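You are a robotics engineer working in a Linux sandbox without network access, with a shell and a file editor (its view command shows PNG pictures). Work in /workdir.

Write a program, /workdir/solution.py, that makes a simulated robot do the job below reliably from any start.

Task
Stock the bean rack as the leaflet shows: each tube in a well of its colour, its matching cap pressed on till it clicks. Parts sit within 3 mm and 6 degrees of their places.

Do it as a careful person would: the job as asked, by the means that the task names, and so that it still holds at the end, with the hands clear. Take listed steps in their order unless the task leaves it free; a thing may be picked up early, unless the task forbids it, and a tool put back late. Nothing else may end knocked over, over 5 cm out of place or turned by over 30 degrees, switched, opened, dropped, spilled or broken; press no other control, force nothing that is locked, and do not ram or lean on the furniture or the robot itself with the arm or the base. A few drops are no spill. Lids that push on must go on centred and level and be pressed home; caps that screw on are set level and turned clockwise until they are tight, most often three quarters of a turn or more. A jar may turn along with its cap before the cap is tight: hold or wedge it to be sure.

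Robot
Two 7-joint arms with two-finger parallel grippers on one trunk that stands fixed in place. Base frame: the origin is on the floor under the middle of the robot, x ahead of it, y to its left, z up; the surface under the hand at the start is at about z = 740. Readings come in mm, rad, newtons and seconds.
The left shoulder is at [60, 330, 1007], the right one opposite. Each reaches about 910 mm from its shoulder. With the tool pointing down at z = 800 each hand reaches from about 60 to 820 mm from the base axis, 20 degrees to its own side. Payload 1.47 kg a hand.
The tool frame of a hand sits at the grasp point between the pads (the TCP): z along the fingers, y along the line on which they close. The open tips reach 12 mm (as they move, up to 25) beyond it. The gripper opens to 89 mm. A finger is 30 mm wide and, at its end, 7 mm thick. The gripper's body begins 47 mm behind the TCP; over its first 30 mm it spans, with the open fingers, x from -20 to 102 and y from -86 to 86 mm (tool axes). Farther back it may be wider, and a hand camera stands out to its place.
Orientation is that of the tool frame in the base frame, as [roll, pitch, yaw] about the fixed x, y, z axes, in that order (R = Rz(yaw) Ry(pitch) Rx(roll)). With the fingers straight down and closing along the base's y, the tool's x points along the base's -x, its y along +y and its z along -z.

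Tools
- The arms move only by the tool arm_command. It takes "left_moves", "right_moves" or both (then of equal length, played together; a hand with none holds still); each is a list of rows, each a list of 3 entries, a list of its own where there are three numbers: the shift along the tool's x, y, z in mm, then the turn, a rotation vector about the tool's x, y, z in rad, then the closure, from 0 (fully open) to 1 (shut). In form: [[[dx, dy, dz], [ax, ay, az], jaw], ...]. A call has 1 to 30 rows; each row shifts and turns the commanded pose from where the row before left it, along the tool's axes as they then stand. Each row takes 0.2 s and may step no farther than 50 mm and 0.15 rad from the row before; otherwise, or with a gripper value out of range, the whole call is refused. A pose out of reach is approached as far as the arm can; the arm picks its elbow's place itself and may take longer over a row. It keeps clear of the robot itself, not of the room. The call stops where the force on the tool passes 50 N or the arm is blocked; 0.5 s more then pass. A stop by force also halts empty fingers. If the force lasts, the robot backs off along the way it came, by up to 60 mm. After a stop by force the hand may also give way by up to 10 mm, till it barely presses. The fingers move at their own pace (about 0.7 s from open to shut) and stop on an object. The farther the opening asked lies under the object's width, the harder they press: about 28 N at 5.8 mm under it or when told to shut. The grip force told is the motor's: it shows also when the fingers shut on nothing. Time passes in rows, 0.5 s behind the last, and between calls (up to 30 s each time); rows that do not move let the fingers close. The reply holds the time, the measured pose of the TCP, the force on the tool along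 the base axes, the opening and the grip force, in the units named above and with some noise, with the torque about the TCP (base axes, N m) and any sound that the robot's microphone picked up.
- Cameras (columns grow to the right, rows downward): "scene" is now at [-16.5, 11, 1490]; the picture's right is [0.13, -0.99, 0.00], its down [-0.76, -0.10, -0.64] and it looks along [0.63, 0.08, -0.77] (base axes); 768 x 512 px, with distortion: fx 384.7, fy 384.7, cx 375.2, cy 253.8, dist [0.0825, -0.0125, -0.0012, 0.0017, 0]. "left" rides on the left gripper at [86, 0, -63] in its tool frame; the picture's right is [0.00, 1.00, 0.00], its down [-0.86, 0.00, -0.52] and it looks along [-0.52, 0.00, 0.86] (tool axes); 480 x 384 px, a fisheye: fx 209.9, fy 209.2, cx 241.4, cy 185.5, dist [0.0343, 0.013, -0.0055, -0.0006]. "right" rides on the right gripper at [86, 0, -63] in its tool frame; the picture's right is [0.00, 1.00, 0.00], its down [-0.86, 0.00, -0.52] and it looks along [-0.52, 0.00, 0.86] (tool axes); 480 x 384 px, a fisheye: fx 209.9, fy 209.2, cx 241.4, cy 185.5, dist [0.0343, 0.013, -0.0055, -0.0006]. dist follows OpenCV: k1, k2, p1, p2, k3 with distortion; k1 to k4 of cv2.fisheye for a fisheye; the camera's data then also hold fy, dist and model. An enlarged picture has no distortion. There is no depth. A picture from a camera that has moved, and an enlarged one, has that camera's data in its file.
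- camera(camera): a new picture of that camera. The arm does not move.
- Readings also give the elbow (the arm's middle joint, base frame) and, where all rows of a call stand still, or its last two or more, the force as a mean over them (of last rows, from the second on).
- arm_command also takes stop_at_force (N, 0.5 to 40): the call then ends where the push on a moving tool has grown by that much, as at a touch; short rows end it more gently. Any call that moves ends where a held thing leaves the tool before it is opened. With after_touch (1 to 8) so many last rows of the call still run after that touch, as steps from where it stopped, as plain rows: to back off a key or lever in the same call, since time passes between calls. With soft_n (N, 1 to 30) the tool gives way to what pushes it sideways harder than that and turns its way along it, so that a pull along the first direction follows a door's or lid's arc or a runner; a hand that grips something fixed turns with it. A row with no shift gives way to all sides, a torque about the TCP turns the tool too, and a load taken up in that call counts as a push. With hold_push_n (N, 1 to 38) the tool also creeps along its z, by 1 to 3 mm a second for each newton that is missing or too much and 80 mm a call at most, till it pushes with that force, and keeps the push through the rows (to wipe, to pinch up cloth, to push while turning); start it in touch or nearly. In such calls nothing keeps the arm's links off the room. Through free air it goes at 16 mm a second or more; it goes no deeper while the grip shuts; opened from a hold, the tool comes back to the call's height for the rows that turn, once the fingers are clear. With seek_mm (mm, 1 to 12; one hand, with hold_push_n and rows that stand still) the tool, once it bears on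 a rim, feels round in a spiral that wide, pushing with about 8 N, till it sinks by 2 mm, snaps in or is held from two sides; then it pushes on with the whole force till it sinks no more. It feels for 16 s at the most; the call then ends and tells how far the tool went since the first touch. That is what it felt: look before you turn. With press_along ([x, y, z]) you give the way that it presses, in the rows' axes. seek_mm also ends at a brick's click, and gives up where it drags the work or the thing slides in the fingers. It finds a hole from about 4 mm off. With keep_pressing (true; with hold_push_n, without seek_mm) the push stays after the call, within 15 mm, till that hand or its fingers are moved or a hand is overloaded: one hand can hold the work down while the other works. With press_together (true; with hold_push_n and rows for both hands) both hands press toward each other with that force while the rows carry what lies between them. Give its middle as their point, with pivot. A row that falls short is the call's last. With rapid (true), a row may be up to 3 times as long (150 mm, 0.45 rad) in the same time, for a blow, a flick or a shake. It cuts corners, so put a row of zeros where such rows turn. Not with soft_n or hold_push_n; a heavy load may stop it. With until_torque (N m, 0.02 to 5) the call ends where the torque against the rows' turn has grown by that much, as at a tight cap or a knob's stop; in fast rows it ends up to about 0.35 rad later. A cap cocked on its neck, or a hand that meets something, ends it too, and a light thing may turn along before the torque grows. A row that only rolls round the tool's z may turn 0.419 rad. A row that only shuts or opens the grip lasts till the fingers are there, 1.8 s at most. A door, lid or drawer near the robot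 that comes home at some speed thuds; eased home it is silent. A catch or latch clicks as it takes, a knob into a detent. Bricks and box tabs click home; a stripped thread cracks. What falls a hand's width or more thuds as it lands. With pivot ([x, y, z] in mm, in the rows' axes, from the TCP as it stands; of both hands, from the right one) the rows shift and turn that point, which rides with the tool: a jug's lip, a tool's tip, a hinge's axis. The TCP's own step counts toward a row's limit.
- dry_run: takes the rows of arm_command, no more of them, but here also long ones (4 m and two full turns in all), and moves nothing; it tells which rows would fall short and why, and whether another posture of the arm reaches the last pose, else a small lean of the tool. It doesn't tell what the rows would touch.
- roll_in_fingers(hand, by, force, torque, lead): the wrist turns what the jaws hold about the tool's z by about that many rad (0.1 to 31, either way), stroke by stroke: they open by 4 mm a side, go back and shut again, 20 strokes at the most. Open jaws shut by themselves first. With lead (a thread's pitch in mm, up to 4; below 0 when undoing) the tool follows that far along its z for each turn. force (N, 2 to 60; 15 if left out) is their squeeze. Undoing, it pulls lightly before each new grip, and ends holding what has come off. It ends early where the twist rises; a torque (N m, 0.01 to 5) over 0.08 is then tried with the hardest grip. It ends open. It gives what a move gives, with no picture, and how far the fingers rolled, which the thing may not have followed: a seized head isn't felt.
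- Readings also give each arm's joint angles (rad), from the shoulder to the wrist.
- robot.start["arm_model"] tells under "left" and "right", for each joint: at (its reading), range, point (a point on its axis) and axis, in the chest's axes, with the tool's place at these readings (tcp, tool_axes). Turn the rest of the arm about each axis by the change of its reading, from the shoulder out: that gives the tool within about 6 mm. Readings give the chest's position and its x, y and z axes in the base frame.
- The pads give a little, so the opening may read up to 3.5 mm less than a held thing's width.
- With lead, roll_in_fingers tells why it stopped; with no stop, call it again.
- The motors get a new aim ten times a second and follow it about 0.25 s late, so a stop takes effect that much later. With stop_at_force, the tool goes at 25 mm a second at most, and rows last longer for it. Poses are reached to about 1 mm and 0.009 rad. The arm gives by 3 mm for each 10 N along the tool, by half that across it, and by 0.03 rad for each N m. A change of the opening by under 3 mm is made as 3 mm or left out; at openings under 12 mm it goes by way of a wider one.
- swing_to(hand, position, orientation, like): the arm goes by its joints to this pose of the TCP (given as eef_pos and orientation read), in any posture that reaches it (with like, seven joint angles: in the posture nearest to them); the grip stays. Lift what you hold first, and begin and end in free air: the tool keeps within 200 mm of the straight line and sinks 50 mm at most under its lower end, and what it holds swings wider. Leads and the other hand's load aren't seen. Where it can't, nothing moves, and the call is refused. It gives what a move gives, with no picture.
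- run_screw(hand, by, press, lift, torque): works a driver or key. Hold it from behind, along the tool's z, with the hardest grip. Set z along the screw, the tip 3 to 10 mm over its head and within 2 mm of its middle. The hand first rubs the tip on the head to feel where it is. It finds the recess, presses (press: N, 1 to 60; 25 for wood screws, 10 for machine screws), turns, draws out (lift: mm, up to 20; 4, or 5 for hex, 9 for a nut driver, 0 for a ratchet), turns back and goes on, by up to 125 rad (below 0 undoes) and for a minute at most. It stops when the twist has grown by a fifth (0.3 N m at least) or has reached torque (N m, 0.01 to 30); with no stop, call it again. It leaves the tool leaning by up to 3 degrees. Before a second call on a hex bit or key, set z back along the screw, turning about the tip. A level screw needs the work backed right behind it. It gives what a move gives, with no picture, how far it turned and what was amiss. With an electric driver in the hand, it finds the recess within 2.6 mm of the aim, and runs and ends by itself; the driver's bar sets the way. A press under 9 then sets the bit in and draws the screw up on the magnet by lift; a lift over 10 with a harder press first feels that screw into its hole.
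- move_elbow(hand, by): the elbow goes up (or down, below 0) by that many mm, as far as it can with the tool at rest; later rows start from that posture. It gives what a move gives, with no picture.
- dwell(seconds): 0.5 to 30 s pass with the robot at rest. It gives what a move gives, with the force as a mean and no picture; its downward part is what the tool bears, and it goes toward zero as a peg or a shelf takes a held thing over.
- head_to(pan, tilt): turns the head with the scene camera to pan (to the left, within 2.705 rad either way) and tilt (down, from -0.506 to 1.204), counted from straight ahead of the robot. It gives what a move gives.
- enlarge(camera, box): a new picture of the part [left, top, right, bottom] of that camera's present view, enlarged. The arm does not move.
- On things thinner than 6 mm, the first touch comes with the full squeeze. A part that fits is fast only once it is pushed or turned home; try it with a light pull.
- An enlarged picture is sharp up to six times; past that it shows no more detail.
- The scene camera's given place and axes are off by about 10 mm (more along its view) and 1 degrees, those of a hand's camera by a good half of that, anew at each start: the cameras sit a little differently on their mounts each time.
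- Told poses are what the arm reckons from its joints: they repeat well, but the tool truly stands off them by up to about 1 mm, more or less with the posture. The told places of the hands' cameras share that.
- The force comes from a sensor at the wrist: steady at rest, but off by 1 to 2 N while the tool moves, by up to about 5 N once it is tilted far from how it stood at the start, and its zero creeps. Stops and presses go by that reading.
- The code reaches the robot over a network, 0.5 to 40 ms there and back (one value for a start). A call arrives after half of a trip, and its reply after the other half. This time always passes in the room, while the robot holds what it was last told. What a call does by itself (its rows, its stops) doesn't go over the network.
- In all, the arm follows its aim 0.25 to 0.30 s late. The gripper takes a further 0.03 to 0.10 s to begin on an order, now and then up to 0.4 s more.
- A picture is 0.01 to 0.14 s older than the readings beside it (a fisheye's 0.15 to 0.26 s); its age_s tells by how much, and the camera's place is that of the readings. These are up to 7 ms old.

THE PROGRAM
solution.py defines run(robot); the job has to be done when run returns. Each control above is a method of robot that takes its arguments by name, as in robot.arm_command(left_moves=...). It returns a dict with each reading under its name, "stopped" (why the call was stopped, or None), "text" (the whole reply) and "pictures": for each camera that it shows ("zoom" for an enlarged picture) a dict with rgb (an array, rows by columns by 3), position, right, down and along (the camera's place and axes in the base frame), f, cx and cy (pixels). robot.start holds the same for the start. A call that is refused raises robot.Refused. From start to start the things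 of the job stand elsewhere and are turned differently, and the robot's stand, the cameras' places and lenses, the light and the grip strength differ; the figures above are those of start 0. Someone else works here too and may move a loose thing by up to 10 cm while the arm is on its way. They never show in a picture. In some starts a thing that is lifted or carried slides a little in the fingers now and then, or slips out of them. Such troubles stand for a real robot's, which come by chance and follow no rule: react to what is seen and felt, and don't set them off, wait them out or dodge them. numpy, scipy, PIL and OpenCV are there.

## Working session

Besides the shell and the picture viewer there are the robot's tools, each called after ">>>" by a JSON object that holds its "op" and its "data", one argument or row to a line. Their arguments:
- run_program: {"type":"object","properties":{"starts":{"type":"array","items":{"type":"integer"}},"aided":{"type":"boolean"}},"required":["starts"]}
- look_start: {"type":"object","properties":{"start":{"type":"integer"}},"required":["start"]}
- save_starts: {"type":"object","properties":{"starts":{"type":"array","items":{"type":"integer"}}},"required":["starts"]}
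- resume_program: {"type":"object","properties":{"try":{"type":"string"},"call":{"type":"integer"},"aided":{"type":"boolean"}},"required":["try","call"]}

Start 0 reads:
t: 0.0
left_eef_pos: [360.5, 153.2, 1100.6]
left_orientation: [3.141, 0.0, 3.142]
left_ft_force: [0.0, 0.0, 0.0]
left_ft_torque: [0.0, 0.0, 0.0]
left_grip_width: 88.8
left_grip_force: 0.1
left_joint angles: [1.061, -0.478, -0.394, 2.07, -0.178, 1.517, -2.426]
left_elbow: [33.0, 420.1, 1288.9]
right_eef_pos: [426.5, -179.0, 1032.3]
right_orientation: [3.14, 0.0, 3.14]
right_ft_force: [0.0, 0.0, 0.0]
right_ft_torque: [0.0, 0.0, 0.0]
right_grip_width: 88.8
right_grip_force: 0.0
right_joint angles: [1.428, -0.466, -0.86, 2.126, -0.354, 1.346, -2.433]
right_elbow: [85.0, -435.1, 1284.0]
chest position: [-0.0, -0.1, 1007.1]
chest axes: [[1.0, 0.0004, 0.0], [-0.0004, 1.0, 0.0], [0.0, 0.0, 1.0]]
head pan, tilt: [0.127, 0.88]
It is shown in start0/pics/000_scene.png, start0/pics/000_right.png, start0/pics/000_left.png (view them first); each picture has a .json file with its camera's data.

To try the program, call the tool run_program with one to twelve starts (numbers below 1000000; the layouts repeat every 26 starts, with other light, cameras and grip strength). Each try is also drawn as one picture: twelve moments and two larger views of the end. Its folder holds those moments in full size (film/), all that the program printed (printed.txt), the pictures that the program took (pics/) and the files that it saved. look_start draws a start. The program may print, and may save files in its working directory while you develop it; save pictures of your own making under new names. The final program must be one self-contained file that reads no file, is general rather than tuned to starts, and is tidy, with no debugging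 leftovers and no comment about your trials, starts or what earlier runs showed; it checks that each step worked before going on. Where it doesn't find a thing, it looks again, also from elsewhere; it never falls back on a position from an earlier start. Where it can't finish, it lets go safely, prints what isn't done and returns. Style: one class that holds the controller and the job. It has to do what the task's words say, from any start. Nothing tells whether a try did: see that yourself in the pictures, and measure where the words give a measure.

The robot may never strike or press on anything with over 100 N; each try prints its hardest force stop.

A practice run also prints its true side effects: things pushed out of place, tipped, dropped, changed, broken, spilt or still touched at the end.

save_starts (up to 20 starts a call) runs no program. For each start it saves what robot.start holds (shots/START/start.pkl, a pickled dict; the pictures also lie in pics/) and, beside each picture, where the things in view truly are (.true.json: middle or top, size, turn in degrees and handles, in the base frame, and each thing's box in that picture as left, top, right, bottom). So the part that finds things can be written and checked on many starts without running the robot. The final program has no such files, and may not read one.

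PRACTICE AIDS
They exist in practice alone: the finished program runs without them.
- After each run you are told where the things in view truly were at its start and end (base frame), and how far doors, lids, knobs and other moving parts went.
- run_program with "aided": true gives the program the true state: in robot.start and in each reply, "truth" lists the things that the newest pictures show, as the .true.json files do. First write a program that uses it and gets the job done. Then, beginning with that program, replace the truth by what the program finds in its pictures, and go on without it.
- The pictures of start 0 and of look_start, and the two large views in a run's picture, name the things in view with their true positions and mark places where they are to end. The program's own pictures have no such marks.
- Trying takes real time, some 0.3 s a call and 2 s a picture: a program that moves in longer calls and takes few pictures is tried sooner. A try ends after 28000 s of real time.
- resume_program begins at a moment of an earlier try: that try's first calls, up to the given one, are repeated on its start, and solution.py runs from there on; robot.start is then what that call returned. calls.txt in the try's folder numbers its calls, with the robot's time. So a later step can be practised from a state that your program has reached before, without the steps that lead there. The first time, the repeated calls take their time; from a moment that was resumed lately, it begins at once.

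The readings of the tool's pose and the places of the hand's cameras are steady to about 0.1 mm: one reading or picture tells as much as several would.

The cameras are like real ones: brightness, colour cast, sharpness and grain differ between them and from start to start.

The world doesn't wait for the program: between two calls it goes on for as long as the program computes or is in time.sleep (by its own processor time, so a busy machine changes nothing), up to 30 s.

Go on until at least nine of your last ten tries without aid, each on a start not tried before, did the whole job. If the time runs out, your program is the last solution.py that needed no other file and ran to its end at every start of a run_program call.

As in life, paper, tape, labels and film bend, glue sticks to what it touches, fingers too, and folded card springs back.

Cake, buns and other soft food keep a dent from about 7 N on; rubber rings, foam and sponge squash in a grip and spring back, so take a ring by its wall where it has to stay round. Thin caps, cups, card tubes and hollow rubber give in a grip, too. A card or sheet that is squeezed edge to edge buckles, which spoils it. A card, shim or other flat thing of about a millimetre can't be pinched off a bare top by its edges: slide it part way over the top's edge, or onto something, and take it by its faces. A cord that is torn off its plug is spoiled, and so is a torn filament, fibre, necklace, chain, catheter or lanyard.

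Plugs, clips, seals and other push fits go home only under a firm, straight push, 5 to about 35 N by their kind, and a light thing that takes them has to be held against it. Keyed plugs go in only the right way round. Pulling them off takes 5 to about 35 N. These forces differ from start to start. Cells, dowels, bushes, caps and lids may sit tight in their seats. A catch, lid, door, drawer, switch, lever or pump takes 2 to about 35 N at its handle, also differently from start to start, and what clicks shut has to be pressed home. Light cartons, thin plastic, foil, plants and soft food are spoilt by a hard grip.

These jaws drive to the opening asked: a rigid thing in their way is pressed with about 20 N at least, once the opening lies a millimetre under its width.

```bash
cd /workdir; ls -laR . | head -50; cat start0/pics/*.json; nproc; free -g; python3 -c "import cv2, numpy, scipy; print(cv2.__version__, numpy.__version__, scipy.__version__)"
```

```text
.:
total 16
drwxr-xr-x  4 agent agent 4096 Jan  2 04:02 .
drwxr-xr-x 22 root  root  4096 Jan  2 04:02 ..
drwxr-xr-x  2 agent agent 4096 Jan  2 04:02 pics
drwxr-xr-x  3 agent agent 4096 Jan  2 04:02 start0

./pics:
total 8
drwxr-xr-x 2 agent agent 4096 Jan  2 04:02 .
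drwxr-xr-x 4 agent agent 4096 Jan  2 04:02 ..

./start0:
total 12
drwxr-xr-x 3 agent agent 4096 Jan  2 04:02 .
drwxr-xr-x 4 agent agent 4096 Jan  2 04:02 ..
drwxr-xr-x 2 agent agent 4096 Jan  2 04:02 pics

./start0/pics:
total 1024
drwxr-xr-x 2 agent agent   4096 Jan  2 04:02 .
drwxr-xr-x 3 agent agent   4096 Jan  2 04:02 ..
-rw-r--r-- 1 agent agent    266 Jan  1  1970 000_left.json
-rw-r--r-- 1 agent agent 273934 Jan  1  1970 000_left.png
-rw-r--r-- 1 agent agent    270 Jan  1  1970 000_right.json
-rw-r--r-- 1 agent agent 263496 Jan  1  1970 000_right.png
-rw-r--r-- 1 agent agent    274 Jan  1  1970 000_scene.json
-rw-r--r-- 1 agent agent 487305 Jan  1  1970 000_scene.png
{"position": [272.9, 152.6, 1164.3], "right": [-0.0009, 1.0, 0.0003], "down": [0.8566, 0.0006, 0.516], "along": [0.516, 0.0007, -0.8566], "f": 209.9, "cx": 241.4, "cy": 185.5, "fy": 209.2, "dist": [0.0343, 0.013, -0.0055, -0.0006], "model": "fisheye", "age_s": 0.21}{"position": [341.1, -179.9, 1095.2], "right": [0.0022, 1.0, 0.0028], "down": [0.8568, -0.0033, 0.5157], "along": [0.5157, 0.0012, -0.8568], "f": 209.9, "cx": 241.4, "cy": 185.5, "fy": 209.2, "dist": [0.0343, 0.013, -0.0055, -0.0006], "model": "fisheye", "age_s": 0.199}{"position": [-16.5, 11.0, 1490.0], "right": [0.1276, -0.9918, 0.0], "down": [-0.7642, -0.0983, -0.6375], "along": [0.6323, 0.0813, -0.7705], "f": 384.7, "cx": 375.2, "cy": 253.8, "fy": 384.7, "dist": [0.0825, -0.0125, -0.0012, 0.0017, 0], "model": "radial", "age_s": 0.087}2
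               total        used        free      shared  buff/cache   available
Mem:               3           0           3           0           0           3
Swap:              0           0           0
4.12.0 2.3.5 1.16.1
```

View /workdir/start0/pics/000_scene.png

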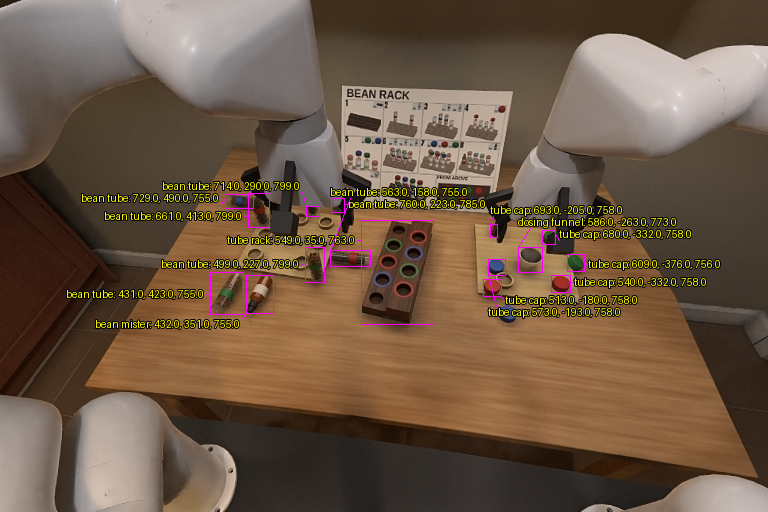

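View /workdir/start0/pics/000_right.png

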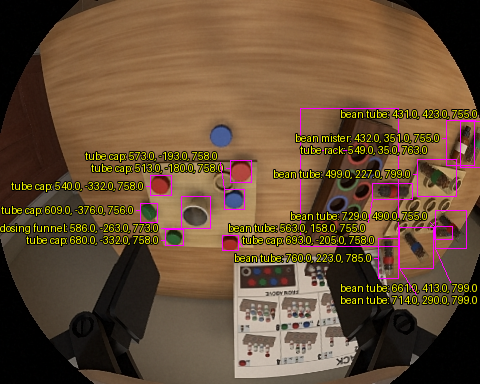

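View /workdir/start0/pics/000_left.png

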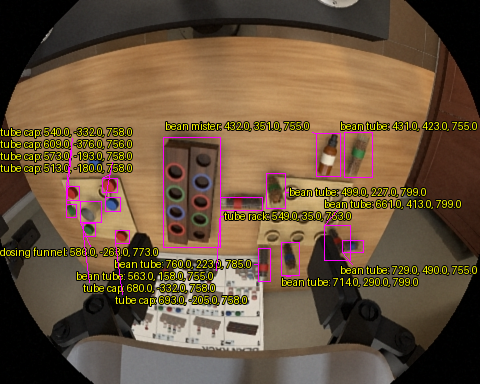

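>>> {"op": "save_starts", "data": {
  "starts": [0,1,2,3,4,5,6,7,8,9,10,11,12]
}}

```text
shots/0: start.pkl, pics/000_scene.true.json, pics/000_right.true.json, pics/000_left.true.json
shots/1: start.pkl, pics/000_scene.true.json, pics/000_right.true.json, pics/000_left.true.json
shots/2: start.pkl, pics/000_scene.true.json, pics/000_right.true.json, pics/000_left.true.json
shots/3: start.pkl, pics/000_scene.true.json, pics/000_right.true.json, pics/000_left.true.json
shots/4: start.pkl, pics/000_scene.true.json, pics/000_right.true.json, pics/000_left.true.json
shots/5: start.pkl, pics/000_scene.true.json, pics/000_right.true.json, pics/000_left.true.json
shots/6: start.pkl, pics/000_scene.true.json, pics/000_right.true.json, pics/000_left.true.json
shots/7: start.pkl, pics/000_scene.true.json, pics/000_right.true.json, pics/000_left.true.json
shots/8: start.pkl, pics/000_scene.true.json, pics/000_right.true.json, pics/000_left.true.json
shots/9: start.pkl, pics/000_scene.true.json, pics/000_right.true.json, pics/000_left.true.json
shots/10: start.pkl, pics/000_scene.true.json, pics/000_right.true.json, pics/000_left.true.json
shots/11: start.pkl, pics/000_scene.true.json, pics/000_right.true.json, pics/000_left.true.json
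shots/12: start.pkl, pics/000_scene.true.json, pics/000_right.true.json, pics/000_left.true.json
```

>>> {"op": "look_start", "data": {
  "start": 1
}}

```text
t: 0.0
left_eef_pos: [492.3, 433.4, 1061.0]
left_orientation: [3.14, 0.0, -3.14]
left_ft_force: [0.0, 0.0, 0.0]
left_ft_torque: [0.0, 0.0, 0.0]
left_grip_width: 88.7
left_grip_force: 0.2
left_joint angles: [-1.553, -0.344, 1.134, 1.892, 0.314, 1.407, 2.646]
left_elbow: [105.9, 250.9, 1290.1]
right_eef_pos: [462.7, 6.3, 992.7]
right_orientation: [-3.141, 0.0, 3.142]
right_ft_force: [0.0, 0.0, 0.0]
right_ft_torque: [0.0, 0.0, 0.0]
right_grip_width: 88.7
right_grip_force: 0.1
right_joint angles: [0.517, 0.171, 0.195, 1.761, -0.035, 1.213, -2.421]
right_elbow: [142.0, -271.0, 1286.9]
chest position: [-0.1, 0.1, 1007.2]
chest axes: [[1.0, 0.0, 0.0], [0.0, 1.0, 0.0], [0.0, 0.0, 1.0]]
head pan, tilt: [0.33, 0.895]
pictures: runs/002_start1/pics/000_scene.png, runs/002_start1/pics/000_right.png, runs/002_start1/pics/000_left.png
```

```bash
cd /workdir; ls -R shots/0 runs; cat shots/0/pics/000_scene.true.json; echo; python3 -c "
import pickle
d=pickle.load(open('shots/0/start.pkl','rb'))
for k,v in d.items():
    if k=='pictures':
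        for c,p in v.items(): print(c,{a:(b if a!='rgb' else b.shape) for a,b in p.items()})
    else: print(k,repr(v))
"
```

```text
runs:
002_start1

runs/002_start1:
pics

runs/002_start1/pics:
000_left.json
000_left.png
000_right.json
000_right.png
000_scene.json
000_scene.png

shots/0:
pics
start.pkl

shots/0/pics:
000_left.json
000_left.png
000_left.true.json
000_right.json
000_right.png
000_right.true.json
000_scene.json
000_scene.png
000_scene.true.json
{"time_s": 0.0, "things": [{"name": "tube rack", "centre": [549.0, 35.0, 763.0], "size": [276.0, 112.0, 46.0], "yaw": 172.0, "tilt": 0, "foot_top_z": [740.0, 786.0], "box": [361, 220, 433, 324]}, {"name": "bean tube", "centre": [760.0, 223.0, 785.0], "size": [30.0, 30.0, 98.0], "yaw": -68.0, "tilt": 44, "foot_top_z": [735.0, 835.0], "box": [331, 198, 344, 212]}, {"name": "bean tube", "centre": [729.0, 490.0, 755.0], "size": [30.0, 30.0, 98.0], "yaw": -5.0, "tilt": 90, "foot_top_z": [737.0, 772.0], "box": [225, 194, 253, 208]}, {"name": "bean tube", "centre": [499.0, 227.0, 799.0], "size": [30.0, 30.0, 98.0], "yaw": -24.0, "tilt": 0, "foot_top_z": [750.0, 848.0], "box": [305, 247, 324, 282]}, {"name": "bean tube", "centre": [661.0, 413.0, 799.0], "size": [30.0, 30.0, 98.0], "yaw": -13.0, "tilt": 0, "foot_top_z": [750.0, 848.0], "box": [248, 193, 269, 227]}, {"name": "bean tube", "centre": [431.0, 423.0, 755.0], "size": [30.0, 30.0, 98.0], "yaw": -96.0, "tilt": 90, "foot_top_z": [735.0, 775.0], "box": [210, 272, 243, 314]}, {"name": "bean tube", "centre": [563.0, 158.0, 755.0], "size": [30.0, 30.0, 98.0], "yaw": -2.0, "tilt": 90, "foot_top_z": [734.0, 776.0], "box": [330, 250, 370, 266]}, {"name": "bean tube", "centre": [714.0, 290.0, 799.0], "size": [30.0, 30.0, 98.0], "yaw": -14.0, "tilt": 0, "foot_top_z": [750.0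, 848.0], "box": [306, 206, 319, 216]}, {"name": "dosing funnel", "centre": [586.0, -263.0, 773.0], "size": [50.0, 50.0, 46.0], "yaw": -23.0, "tilt": 0, "foot_top_z": [750.0, 796.0], "box": [518, 247, 542, 272]}, {"name": "bean mister", "centre": [432.0, 351.0, 755.0], "size": [30.0, 30.0, 92.0], "yaw": 84.0, "tilt": 90, "foot_top_z": [735.0, 775.0], "box": [246, 275, 273, 313]}, {"name": "tube cap", "centre": [513.0, -180.0, 758.0], "size": [36.0, 36.0, 17.0], "yaw": -159.0, "tilt": 0, "foot_top_z": [750.0, 767.0], "box": [483, 279, 501, 296]}, {"name": "tube cap", "centre": [573.0, -193.0, 758.0], "size": [36.0, 36.0, 17.0], "yaw": 180.0, "tilt": 0, "foot_top_z": [750.0, 767.0], "box": [488, 259, 505, 275]}, {"name": "tube cap", "centre": [609.0, -376.0, 756.0], "size": [36.0, 36.0, 17.0], "yaw": 96.0, "tilt": 30, "foot_top_z": [739.0, 773.0], "box": [567, 254, 584, 271]}, {"name": "tube cap", "centre": [540.0, -332.0, 758.0], "size": [36.0, 36.0, 17.0], "yaw": -90.0, "tilt": 0, "foot_top_z": [750.0, 767.0], "box": [551, 275, 570, 292]}, {"name": "tube cap", "centre": [680.0, -332.0, 758.0], "size": [36.0, 36.0, 17.0], "yaw": -90.0, "tilt": 0, "foot_top_z": [750.0, 767.0], "box": [542, 230, 555, 244]}, {"name": "tube cap", "centre": [693.0, -205.0, 758.0], "size": [36.0, 36.0, 17.0], "yaw": 88.0, "tilt": 0, "foot_top_z": [750.0, 767.0], "box": [490, 224, 497, 237]}]}
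stopped None
text 't: 0.0\nleft_eef_pos: [360.5, 153.2, 1100.6]\nleft_orientation: [3.141, 0.0, 3.142]\nleft_ft_force: [0.0, 0.0, 0.0]\nleft_ft_torque: [0.0, 0.0, 0.0]\nleft_grip_width: 88.8\nleft_grip_force: 0.1\nleft_joint angles: [1.061, -0.478, -0.394, 2.07, -0.178, 1.517, -2.426]\nleft_elbow: [33.0, 420.1, 1288.9]\nright_eef_pos: [426.5, -179.0, 1032.3]\nright_orientation: [3.14, 0.0, 3.14]\nright_ft_force: [0.0, 0.0, 0.0]\nright_ft_torque: [0.0, 0.0, 0.0]\nright_grip_width: 88.8\nright_grip_force: 0.0\nright_joint angles: [1.428, -0.466, -0.86, 2.126, -0.354, 1.346, -2.433]\nright_elbow: [85.0, -435.1, 1284.0]\nchest position: [-0.0, -0.1, 1007.1]\nchest axes: [[1.0, 0.0004, 0.0], [-0.0004, 1.0, 0.0], [0.0, 0.0, 1.0]]\nhead pan, tilt: [0.127, 0.88]'
t 0.0
left_eef_pos [360.5, 153.2, 1100.6]
left_orientation [3.141, 0.0, 3.142]
left_ft_force [0.0, 0.0, 0.0]
left_ft_torque [0.0, 0.0, 0.0]
left_grip_width 88.8
left_grip_force 0.1
left_joint angles [1.061, -0.478, -0.394, 2.07, -0.178, 1.517, -2.426]
left_elbow [33.0, 420.1, 1288.9]
right_eef_pos [426.5, -179.0, 1032.3]
right_orientation [3.14, 0.0, 3.14]
right_ft_force [0.0, 0.0, 0.0]
right_ft_torque [0.0, 0.0, 0.0]
right_grip_width 88.8
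right_grip_force 0.0
right_joint angles [1.428, -0.466, -0.86, 2.126, -0.354, 1.346, -2.433]
right_elbow [85.0, -435.1, 1284.0]
chest position [-0.0, -0.1, 1007.1]
chest axes [[1.0, 0.0004, 0.0], [-0.0004, 1.0, 0.0], [0.0, 0.0, 1.0]]
head pan, tilt [0.127, 0.88]
scene {'position': array([ -16.5,   11. , 1490. ]), 'right': array([ 0.1276, -0.9918,  0.    ]), 'down': array([-0.7642, -0.0983, -0.6375]), 'along': array([ 0.6323,  0.0813, -0.7705]), 'f': 384.7, 'cx': 375.2, 'cy': 253.8, 'fy': 384.7, 'dist': array([ 0.0825, -0.0125, -0.0012,  0.0017,  0.    ]), 'model': 'radial', 'age_s': 0.087, 'rgb': (512, 768, 3)}
right {'position': array([ 341.1, -179.9, 1095.2]), 'right': array([0.0022, 1.    , 0.0028]), 'down': array([ 0.8568, -0.0033,  0.5157]), 'along': array([ 0.5157,  0.0012, -0.8568]), 'f': 209.9, 'cx': 241.4, 'cy': 185.5, 'fy': 209.2, 'dist': array([ 0.0343,  0.013 , -0.0055, -0.0006]), 'model': 'fisheye', 'age_s': 0.199, 'rgb': (384, 480, 3)}
left {'position': array([ 272.9,  152.6, 1164.3]), 'right': array([-9.e-04,  1.e+00,  3.e-04]), 'down': array([8.566e-01, 6.000e-04, 5.160e-01]), 'along': array([ 5.160e-01,  7.000e-04, -8.566e-01]), 'f': 209.9, 'cx': 241.4, 'cy': 185.5, 'fy': 209.2, 'dist': array([ 0.0343,  0.013 , -0.0055, -0.0006]), 'model': 'fisheye', 'age_s': 0.21, 'rgb': (384, 480, 3)}
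arm_model {'left': {'at': [1.06133, -0.47752, -0.39532, 2.07031, -0.17785, 1.51756, -2.42531], 'range': [[-3.05433, 3.05433], [-2.02458, 2.05949], [-3.05433, 3.05433], [-0.05236, 3.15905], [-3.05433, 3.05433], [-1.65806, 3.10669], [-3.05433, 3.05433]], 'point': [[60.0, 330.0, 0.0], [60.0, 330.0, 0.0], [-5.7, 447.5, 260.2], [33.0, 419.8, 282.5], [303.1, 203.0, 340.5], [303.1, 203.0, 340.5], [360.4, 153.1, 243.5]], 'axis': [[0.0, 0.0, -1.0], [0.873, 0.4877, 0.0], [0.2241, -0.4012, -0.8882], [0.6389, 0.7486, -0.1769], [-0.7533, 0.6555, 0.0531], [0.6564, 0.7544, -0.0003], [0.0001, 0.0004, 1.0]], 'slides': [False, False, False, False, False, False, False], 'tcp': [360.4, 153.0, 93.7], 'tool_axes': [[-1.0, -0.0002, 0.0001], [-0.0002, 1.0, -0.0004], [-0.0001, -0.0004, -1.0]]}, 'right': {'at': [1.42733, -0.4653, -0.85975, 2.12546, -0.35448, 1.34652, -2.43351], 'range': [[-3.05433, 3.05433], [-2.02458, 2.05949], [-3.05433, 3.05433], [-0.05236, 3.15905], [-3.05433, 3.05433], [-1.65806, 3.10669], [-3.05433, 3.05433]], 'point': [[60.0, -330.0, 0.0], [60.0, -330.0, 0.0], [41.2, -460.1, 261.8], [84.9, -435.5, 277.2], [368.9, -229.0, 272.1], [368.9, -229.0, 272.1], [426.7, -179.5, 175.2]], 'axis': [[0.0, 0.0, 1.0], [-0.9897, 0.1429, 0.0], [-0.0641, -0.4441, 0.8937], [-0.5492, 0.7634, 0.34], [0.7421, 0.6326, -0.2217], [-0.6484, 0.7613, 0.0016], [-0.0004, 0.0018, -1.0]], 'slides': [False, False, False, False, False, False, False], 'tcp': [426.7, -179.3, 25.4], 'tool_axes': [[-1.0, 0.0027, 0.0004], [0.0027, 1.0, 0.0018], [-0.0004, 0.0018, -1.0]]}}
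```

View /workdir/runs/002_start1/pics/000_scene.png

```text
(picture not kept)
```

View /workdir/shots/0/pics/000_scene.png

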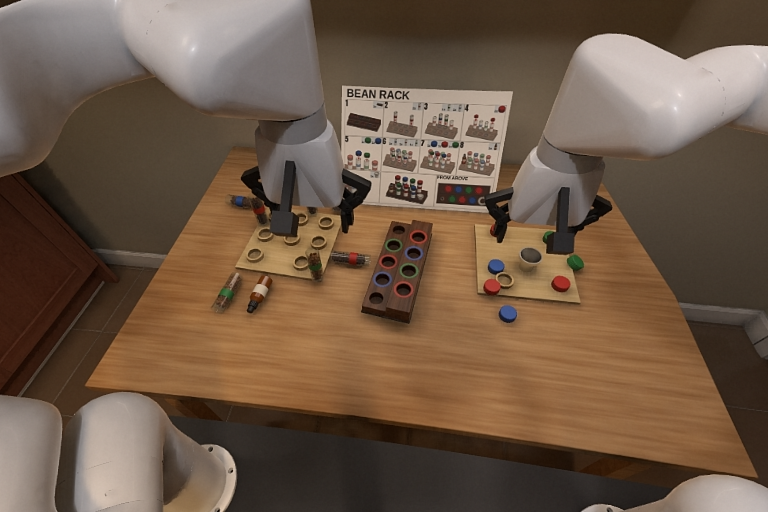

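```bash
cd /workdir; python3 -c "
import json
for s in range(13):
    seen={}
    for c in ['scene','left','right']:
        d=json.load(open(f'shots/{s}/pics/000_{c}.true.json'))
        for t in d['things']:
            seen[(t['name'],tuple(t['centre']))]=t
    print('start',s,len(seen))
    for k,t in sorted(seen.items()):
        print('   ',t['name'],t['centre'],t['size'],t['yaw'],t['tilt'],t['foot_top_z'], {a:b for a,b in t.items() if a not in ('name','centre','size','yaw','tilt','foot_top_z','box')} or '')
" | head -150
python3 -c "
from PIL import Image
ims=[Image.open(f'/workdir/shots/{s}/pics/000_scene.png') for s in range(1,13)]
for k in range(2):
    M=Image.new('RGB',(768*2,512*3))
    for i in range(6): M.paste(ims[k*6+i],((i%2)*768,(i//2)*512))
    M.save(f'/tmp/m{k}.png')
"
```

```text
start 0 16
    bean mister [432.0, 351.0, 755.0] [30.0, 30.0, 92.0] 84.0 90 [735.0, 775.0] 
    bean tube [431.0, 423.0, 755.0] [30.0, 30.0, 98.0] -96.0 90 [735.0, 775.0] 
    bean tube [499.0, 227.0, 799.0] [30.0, 30.0, 98.0] -24.0 0 [750.0, 848.0] 
    bean tube [563.0, 158.0, 755.0] [30.0, 30.0, 98.0] -2.0 90 [734.0, 776.0] 
    bean tube [661.0, 413.0, 799.0] [30.0, 30.0, 98.0] -13.0 0 [750.0, 848.0] 
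    bean tube [714.0, 290.0, 799.0] [30.0, 30.0, 98.0] -14.0 0 [750.0, 848.0] 
    bean tube [729.0, 490.0, 755.0] [30.0, 30.0, 98.0] -5.0 90 [737.0, 772.0] 
    bean tube [760.0, 223.0, 785.0] [30.0, 30.0, 98.0] -68.0 44 [735.0, 835.0] 
    dosing funnel [586.0, -263.0, 773.0] [50.0, 50.0, 46.0] -23.0 0 [750.0, 796.0] 
    tube cap [513.0, -180.0, 758.0] [36.0, 36.0, 17.0] -159.0 0 [750.0, 767.0] 
    tube cap [540.0, -332.0, 758.0] [36.0, 36.0, 17.0] -90.0 0 [750.0, 767.0] 
    tube cap [573.0, -193.0, 758.0] [36.0, 36.0, 17.0] 180.0 0 [750.0, 767.0] 
    tube cap [609.0, -376.0, 756.0] [36.0, 36.0, 17.0] 96.0 30 [739.0, 773.0] 
    tube cap [680.0, -332.0, 758.0] [36.0, 36.0, 17.0] -90.0 0 [750.0, 767.0] 
    tube cap [693.0, -205.0, 758.0] [36.0, 36.0, 17.0] 88.0 0 [750.0, 767.0] 
    tube rack [549.0, 35.0, 763.0] [276.0, 112.0, 46.0] 172.0 0 [740.0, 786.0] 
start 1 16
    bean mister [531.0, 433.0, 796.0] [30.0, 30.0, 92.0] 86.0 0 [750.0, 842.0] 
    bean tube [462.0, 552.0, 755.0] [30.0, 30.0, 98.0] -94.0 90 [737.0, 772.0] 
    bean tube [543.0, 283.0, 755.0] [30.0, 30.0, 98.0] 176.0 90 [738.0, 772.0] 
    bean tube [602.0, 505.0, 799.0] [30.0, 30.0, 98.0] 129.0 0 [750.0, 848.0] 
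    bean tube [631.0, 453.0, 799.0] [30.0, 30.0, 98.0] -91.0 0 [750.0, 848.0] 
    bean tube [677.0, 500.0, 799.0] [30.0, 30.0, 98.0] 166.0 0 [750.0, 848.0] 
    bean tube [722.0, 628.0, 755.0] [30.0, 30.0, 98.0] 180.0 90 [736.0, 774.0] 
    bean tube [724.0, 348.0, 799.0] [30.0, 30.0, 98.0] 154.0 0 [750.0, 848.0] 
    dosing funnel [442.0, -110.0, 763.0] [50.0, 50.0, 46.0] 116.0 0 [740.0, 786.0] 
    tube cap [546.0, -227.0, 756.0] [36.0, 36.0, 17.0] 43.0 28 [736.0, 775.0] 
    tube cap [548.0, -23.0, 758.0] [36.0, 36.0, 17.0] 172.0 0 [750.0, 767.0] 
    tube cap [620.0, -217.0, 758.0] [36.0, 36.0, 17.0] -55.0 0 [750.0, 767.0] 
    tube cap [647.0, -102.0, 758.0] [36.0, 36.0, 17.0] -11.0 0 [750.0, 767.0] 
    tube cap [664.0, -41.0, 758.0] [36.0, 36.0, 17.0] -5.0 0 [750.0, 767.0] 
    tube cap [716.0, -222.0, 754.0] [36.0, 36.0, 17.0] -132.0 22 [738.0, 770.0] 
    tube rack [599.0, 146.0, 763.0] [276.0, 112.0, 46.0] 3.0 0 [740.0, 786.0] 
start 2 16
    bean mister [511.0, 480.0, 755.0] [30.0, 30.0, 92.0] 179.0 90 [737.0, 772.0] 
    bean tube [517.0, 306.0, 799.0] [30.0, 30.0, 98.0] -172.0 0 [750.0, 848.0] 
    bean tube [574.0, 210.0, 799.0] [30.0, 30.0, 98.0] -94.0 0 [750.0, 848.0] 
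    bean tube [598.0, 488.0, 755.0] [30.0, 30.0, 98.0] -1.0 90 [735.0, 775.0] 
    bean tube [635.0, 206.0, 799.0] [30.0, 30.0, 98.0] -135.0 0 [750.0, 848.0] 
    bean tube [639.0, 265.0, 799.0] [30.0, 30.0, 98.0] 19.0 0 [750.0, 848.0] 
    bean tube [732.0, 431.0, 789.0] [30.0, 30.0, 98.0] 72.0 0 [740.0, 838.0] 
    bean tube [783.0, 304.0, 755.0] [30.0, 30.0, 98.0] 90.0 90 [735.0, 775.0] 
    dosing funnel [442.0, -258.0, 763.0] [50.0, 50.0, 46.0] -149.0 0 [740.0, 786.0] 
    tube cap [509.0, -158.0, 756.0] [36.0, 36.0, 17.0] 81.0 27 [737.0, 774.0] 
    tube cap [542.0, -342.0, 758.0] [36.0, 36.0, 17.0] -88.0 0 [750.0, 767.0] 
    tube cap [665.0, -328.0, 758.0] [36.0, 36.0, 17.0] -94.0 0 [750.0, 767.0] 
    tube cap [667.0, -179.0, 758.0] [36.0, 36.0, 17.0] -112.0 0 [750.0, 767.0] 
    tube cap [679.0, -265.0, 758.0] [36.0, 36.0, 17.0] -88.0 0 [750.0, 767.0] 
    tube cap [730.0, -347.0, 755.0] [36.0, 36.0, 17.0] -112.0 26 [737.0, 773.0] 
    tube rack [544.0, 14.0, 763.0] [276.0, 112.0, 46.0] 161.0 0 [740.0, 786.0] 
start 3 16
    bean mister [628.0, 299.0, 796.0] [30.0, 30.0, 92.0] 38.0 0 [750.0, 842.0] 
    bean tube [527.0, 412.0, 755.0] [30.0, 30.0, 98.0] 91.0 90 [737.0, 772.0] 
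    bean tube [617.0, 212.0, 799.0] [30.0, 30.0, 98.0] 116.0 0 [750.0, 848.0] 
    bean tube [681.0, 482.0, 755.0] [30.0, 30.0, 98.0] -179.0 90 [737.0, 772.0] 
    bean tube [745.0, 368.0, 799.0] [30.0, 30.0, 98.0] 25.0 0 [750.0, 848.0] 
    bean tube [748.0, 262.0, 799.0] [30.0, 30.0, 98.0] 180.0 0 [750.0, 848.0] 
    bean tube [764.0, 201.0, 799.0] [30.0, 30.0, 98.0] 77.0 0 [750.0, 848.0] 
    bean tube [779.0, 108.0, 755.0] [30.0, 30.0, 98.0] 36.0 90 [737.0, 772.0] 
    dosing funnel [560.0, -249.0, 763.0] [50.0, 50.0, 46.0] -26.0 0 [740.0, 786.0] 
    tube cap [592.0, -377.0, 753.0] [36.0, 36.0, 17.0] 177.0 18 [737.0, 769.0] 
    tube cap [640.0, -151.0, 758.0] [36.0, 36.0, 17.0] -2.0 0 [750.0, 767.0] 
    tube cap [710.0, -332.0, 758.0] [36.0, 36.0, 17.0] -90.0 0 [750.0, 767.0] 
    tube cap [727.0, -155.0, 758.0] [36.0, 36.0, 17.0] -84.0 0 [750.0, 767.0] 
    tube cap [772.0, -334.0, 758.0] [36.0, 36.0, 17.0] 39.0 0 [750.0, 767.0] 
    tube cap [809.0, -172.0, 758.0] [36.0, 36.0, 17.0] -131.0 0 [750.0, 767.0] 
    tube rack [688.0, 11.0, 763.0] [276.0, 112.0, 46.0] -3.0 0 [740.0, 786.0] 
start 4 16
    bean mister [450.0, 218.0, 755.0] [30.0, 30.0, 92.0] 91.0 90 [737.0, 772.0] 
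    bean tube [530.0, 319.0, 799.0] [30.0, 30.0, 98.0] -113.0 0 [750.0, 848.0] 
    bean tube [550.0, 247.0, 799.0] [30.0, 30.0, 98.0] 135.0 0 [750.0, 848.0] 
    bean tube [593.0, 62.0, 781.0] [30.0, 30.0, 98.0] 77.0 53 [738.0, 824.0] 
    bean tube [645.0, 272.0, 799.0] [30.0, 30.0, 98.0] 139.0 0 [750.0, 848.0] 
    bean tube [710.0, 177.0, 799.0] [30.0, 30.0, 98.0] 83.0 0 [750.0, 848.0] 
    bean tube [711.0, 118.0, 799.0] [30.0, 30.0, 98.0] -141.0 0 [750.0, 848.0] 
    bean tube [778.0, 234.0, 755.0] [30.0, 30.0, 98.0] 88.0 90 [737.0, 772.0] 
    dosing funnel [452.0, -344.0, 763.0] [50.0, 50.0, 46.0] 2.0 0 [740.0, 786.0] 
    tube cap [520.0, -478.0, 756.0] [36.0, 36.0, 17.0] 156.0 29 [737.0, 775.0] 
    tube cap [531.0, -246.0, 756.0] [36.0, 36.0, 17.0] 69.0 32 [737.0, 775.0] 
    tube cap [589.0, -443.0, 758.0] [36.0, 36.0, 17.0] -154.0 0 [750.0, 767.0] 
    tube cap [589.0, -247.0, 755.0] [36.0, 36.0, 17.0] 11.0 26 [738.0, 773.0] 
    tube cap [682.0, -373.0, 758.0] [36.0, 36.0, 17.0] -94.0 0 [750.0, 767.0] 
    tube cap [687.0, -267.0, 758.0] [36.0, 36.0, 17.0] 128.0 0 [750.0, 767.0] 
    tube rack [573.0, 0.0, 763.0] [276.0, 112.0, 46.0] -179.0 0 [740.0, 786.0] 
start 5 16
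    bean mister [554.0, 92.0, 755.0] [30.0, 30.0, 92.0] 2.0 90 [737.0, 772.0] 
    bean tube [546.0, 425.0, 755.0] [30.0, 30.0, 98.0] -178.0 90 [737.0, 772.0] 
    bean tube [557.0, 239.0, 799.0] [30.0, 30.0, 98.0] 169.0 0 [750.0, 848.0] 
    bean tube [622.0, 433.0, 755.0] [30.0, 30.0, 98.0] 3.0 90 [738.0, 772.0] 
    bean tube [644.0, 181.0, 799.0] [30.0, 30.0, 98.0] -89.0 0 [750.0, 848.0] 
    bean tube [710.0, 326.0, 799.0] [30.0, 30.0, 98.0] -89.0 0 [750.0, 848.0] 
    bean tube [712.0, 432.0, 755.0] [30.0, 30.0, 98.0] 1.0 90 [737.0, 772.0] 
    bean tube [750.0, 184.0, 799.0] [30.0, 30.0, 98.0] 101.0 0 [750.0, 848.0] 
    dosing funnel [555.0, -282.0, 773.0] [50.0, 50.0, 46.0] -26.0 0 [750.0, 796.0] 
    tube cap [548.0, -400.0, 758.0] [36.0, 36.0, 17.0] 114.0 0 [750.0, 767.0] 
    tube cap [552.0, -206.0, 758.0] [36.0, 36.0, 17.0] 139.0 2 [749.0, 768.0] 
    tube cap [671.0, -407.0, 758.0] [36.0, 36.0, 17.0] -144.0 0 [750.0, 767.0] 
    tube cap [722.0, -242.0, 758.0] [36.0, 36.0, 17.0] -94.0 0 [750.0, 767.0] 
    tube cap [730.0, -313.0, 758.0] [36.0, 36.0, 17.0] 79.0 0 [750.0, 767.0] 
    tube cap [749.0, -377.0, 758.0] [36.0, 36.0, 17.0] 48.0 0 [750.0, 767.0] 
    tube rack [656.0, -51.0, 763.0] [276.0, 112.0, 46.0] -167.0 0 [740.0, 786.0] 
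start 6 16
    bean mister [502.0, 329.0, 796.0] [30.0, 30.0, 92.0] -27.0 0 [750.0, 842.0] 
    bean tube [509.0, 450.0, 799.0] [30.0, 30.0, 98.0] -34.0 0 [750.0, 848.0] 
    bean tube [562.0, 359.0, 799.0] [30.0, 30.0, 98.0] -60.0 0 [750.0, 848.0] 
    bean tube [563.0, 539.0, 755.0] [30.0, 30.0, 98.0] 1.0 90 [737.0, 772.0] 
    bean tube [610.0, 287.0, 799.0] [30.0, 30.0, 98.0] 27.0 0 [750.0, 848.0] 
    bean tube [643.0, 373.0, 799.0] [30.0, 30.0, 98.0] 86.0 0 [750.0, 848.0] 
    bean tube [736.0, 535.0, 755.0] [30.0, 30.0, 98.0] -6.0 90 [735.0, 775.0] 
    bean tube [784.0, 305.0, 755.0] [30.0, 30.0, 98.0] -91.0 90 [736.0, 774.0] 
    dosing funnel [466.0, -200.0, 760.0] [50.0, 50.0, 46.0] 81.0 75 [722.0, 798.0] 
    tube cap [545.0, -122.0, 758.0] [36.0, 36.0, 17.0] 13.0 0 [750.0, 767.0] 
    tube cap [593.0, -295.0, 758.0] [36.0, 36.0, 17.0] -101.0 0 [750.0, 767.0] 
    tube cap [627.0, -146.0, 758.0] [36.0, 36.0, 17.0] 171.0 0 [750.0, 767.0] 
    tube cap [680.0, -103.0, 758.0] [36.0, 36.0, 17.0] 6.0 0 [750.0, 767.0] 
    tube cap [711.0, -229.0, 758.0] [36.0, 36.0, 17.0] -14.0 0 [750.0, 767.0] 
    tube cap [714.0, -302.0, 758.0] [36.0, 36.0, 17.0] -85.0 0 [750.0, 767.0] 
    tube rack [551.0, 62.0, 763.0] [276.0, 112.0, 46.0] 179.0 0 [740.0, 786.0] 
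start 7 16
    bean mister [536.0, 411.0, 796.0] [30.0, 30.0, 92.0] 159.0 0 [750.0, 842.0] 
    bean tube [441.0, 324.0, 755.0] [30.0, 30.0, 98.0] 90.0 90 [734.0, 776.0] 
    bean tube [540.0, 482.0, 799.0] [30.0, 30.0, 98.0] -90.0 0 [750.0, 848.0] 
    bean tube [570.0, 345.0, 799.0] [30.0, 30.0, 98.0] 89.0 0 [750.0, 848.0] 
    bean tube [641.0, 586.0, 755.0] [30.0, 30.0, 98.0] -4.0 90 [738.0, 772.0] 
    bean tube [659.0, 517.0, 799.0] [30.0, 30.0, 98.0] 22.0 0 [750.0, 848.0] 
    bean tube [680.0, 338.0, 799.0] [30.0, 30.0, 98.0] -90.0 0 [750.0, 848.0] 
    bean tube [782.0, 414.0, 755.0] [30.0, 30.0, 98.0] 89.0 90 [734.0, 776.0] 
    dosing funnel [524.0, -155.0, 773.0] [50.0, 50.0, 46.0] -103.0 0 [750.0, 796.0] 
    tube cap [501.0, -58.0, 755.0] [36.0, 36.0, 17.0] 39.0 23 [739.0, 770.0] 
    tube cap [519.0, -262.0, 758.0] [36.0, 36.0, 17.0] 23.0 1 [750.0, 767.0] 
    tube cap [619.0, -231.0, 758.0] [36.0, 36.0, 17.0] -86.0 0 [750.0, 767.0] 
    tube cap [693.0, -150.0, 758.0] [36.0, 36.0, 17.0] 28.0 0 [750.0, 767.0] 
    tube cap [704.0, -57.0, 758.0] [36.0, 36.0, 17.0] 103.0 0 [750.0, 767.0] 
    tube cap [727.0, -216.0, 758.0] [36.0, 36.0, 17.0] -36.0 0 [750.0, 767.0] 
    tube rack [594.0, 150.0, 763.0] [276.0, 112.0, 46.0] 138.0 0 [740.0, 786.0] 
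start 8 16
    bean mister [560.0, 232.0, 796.0] [30.0, 30.0, 92.0] 148.0 0 [750.0, 842.0] 
    bean tube [475.0, 395.0, 755.0] [30.0, 30.0, 98.0] -113.0 90 [734.0, 776.0] 
    bean tube [478.0, 304.0, 755.0] [30.0, 30.0, 98.0] 90.0 90 [734.0, 776.0] 
    bean tube [612.0, 157.0, 799.0] [30.0, 30.0, 98.0] 111.0 0 [750.0, 848.0] 
    bean tube [633.0, 283.0, 799.0] [30.0, 30.0, 98.0] -47.0 0 [750.0, 848.0] 
    bean tube [637.0, 430.0, 755.0] [30.0, 30.0, 98.0] 0.0 90 [737.0, 772.0] 
    bean tube [758.0, 437.0, 755.0] [30.0, 30.0, 98.0] -1.0 90 [737.0, 772.0] 
    bean tube [840.0, 309.0, 755.0] [30.0, 30.0, 98.0] 90.0 90 [737.0, 772.0] 
    dosing funnel [493.0, -307.0, 763.0] [50.0, 50.0, 46.0] 116.0 0 [740.0, 786.0] 
    tube cap [585.0, -193.0, 755.0] [36.0, 36.0, 17.0] 22.0 26 [737.0, 773.0] 
    tube cap [672.0, -356.0, 758.0] [36.0, 36.0, 17.0] 169.0 0 [750.0, 767.0] 
    tube cap [676.0, -424.0, 755.0] [36.0, 36.0, 17.0] 171.0 27 [738.0, 773.0] 
    tube cap [742.0, -422.0, 755.0] [36.0, 36.0, 17.0] -116.0 24 [737.0, 773.0] 
```

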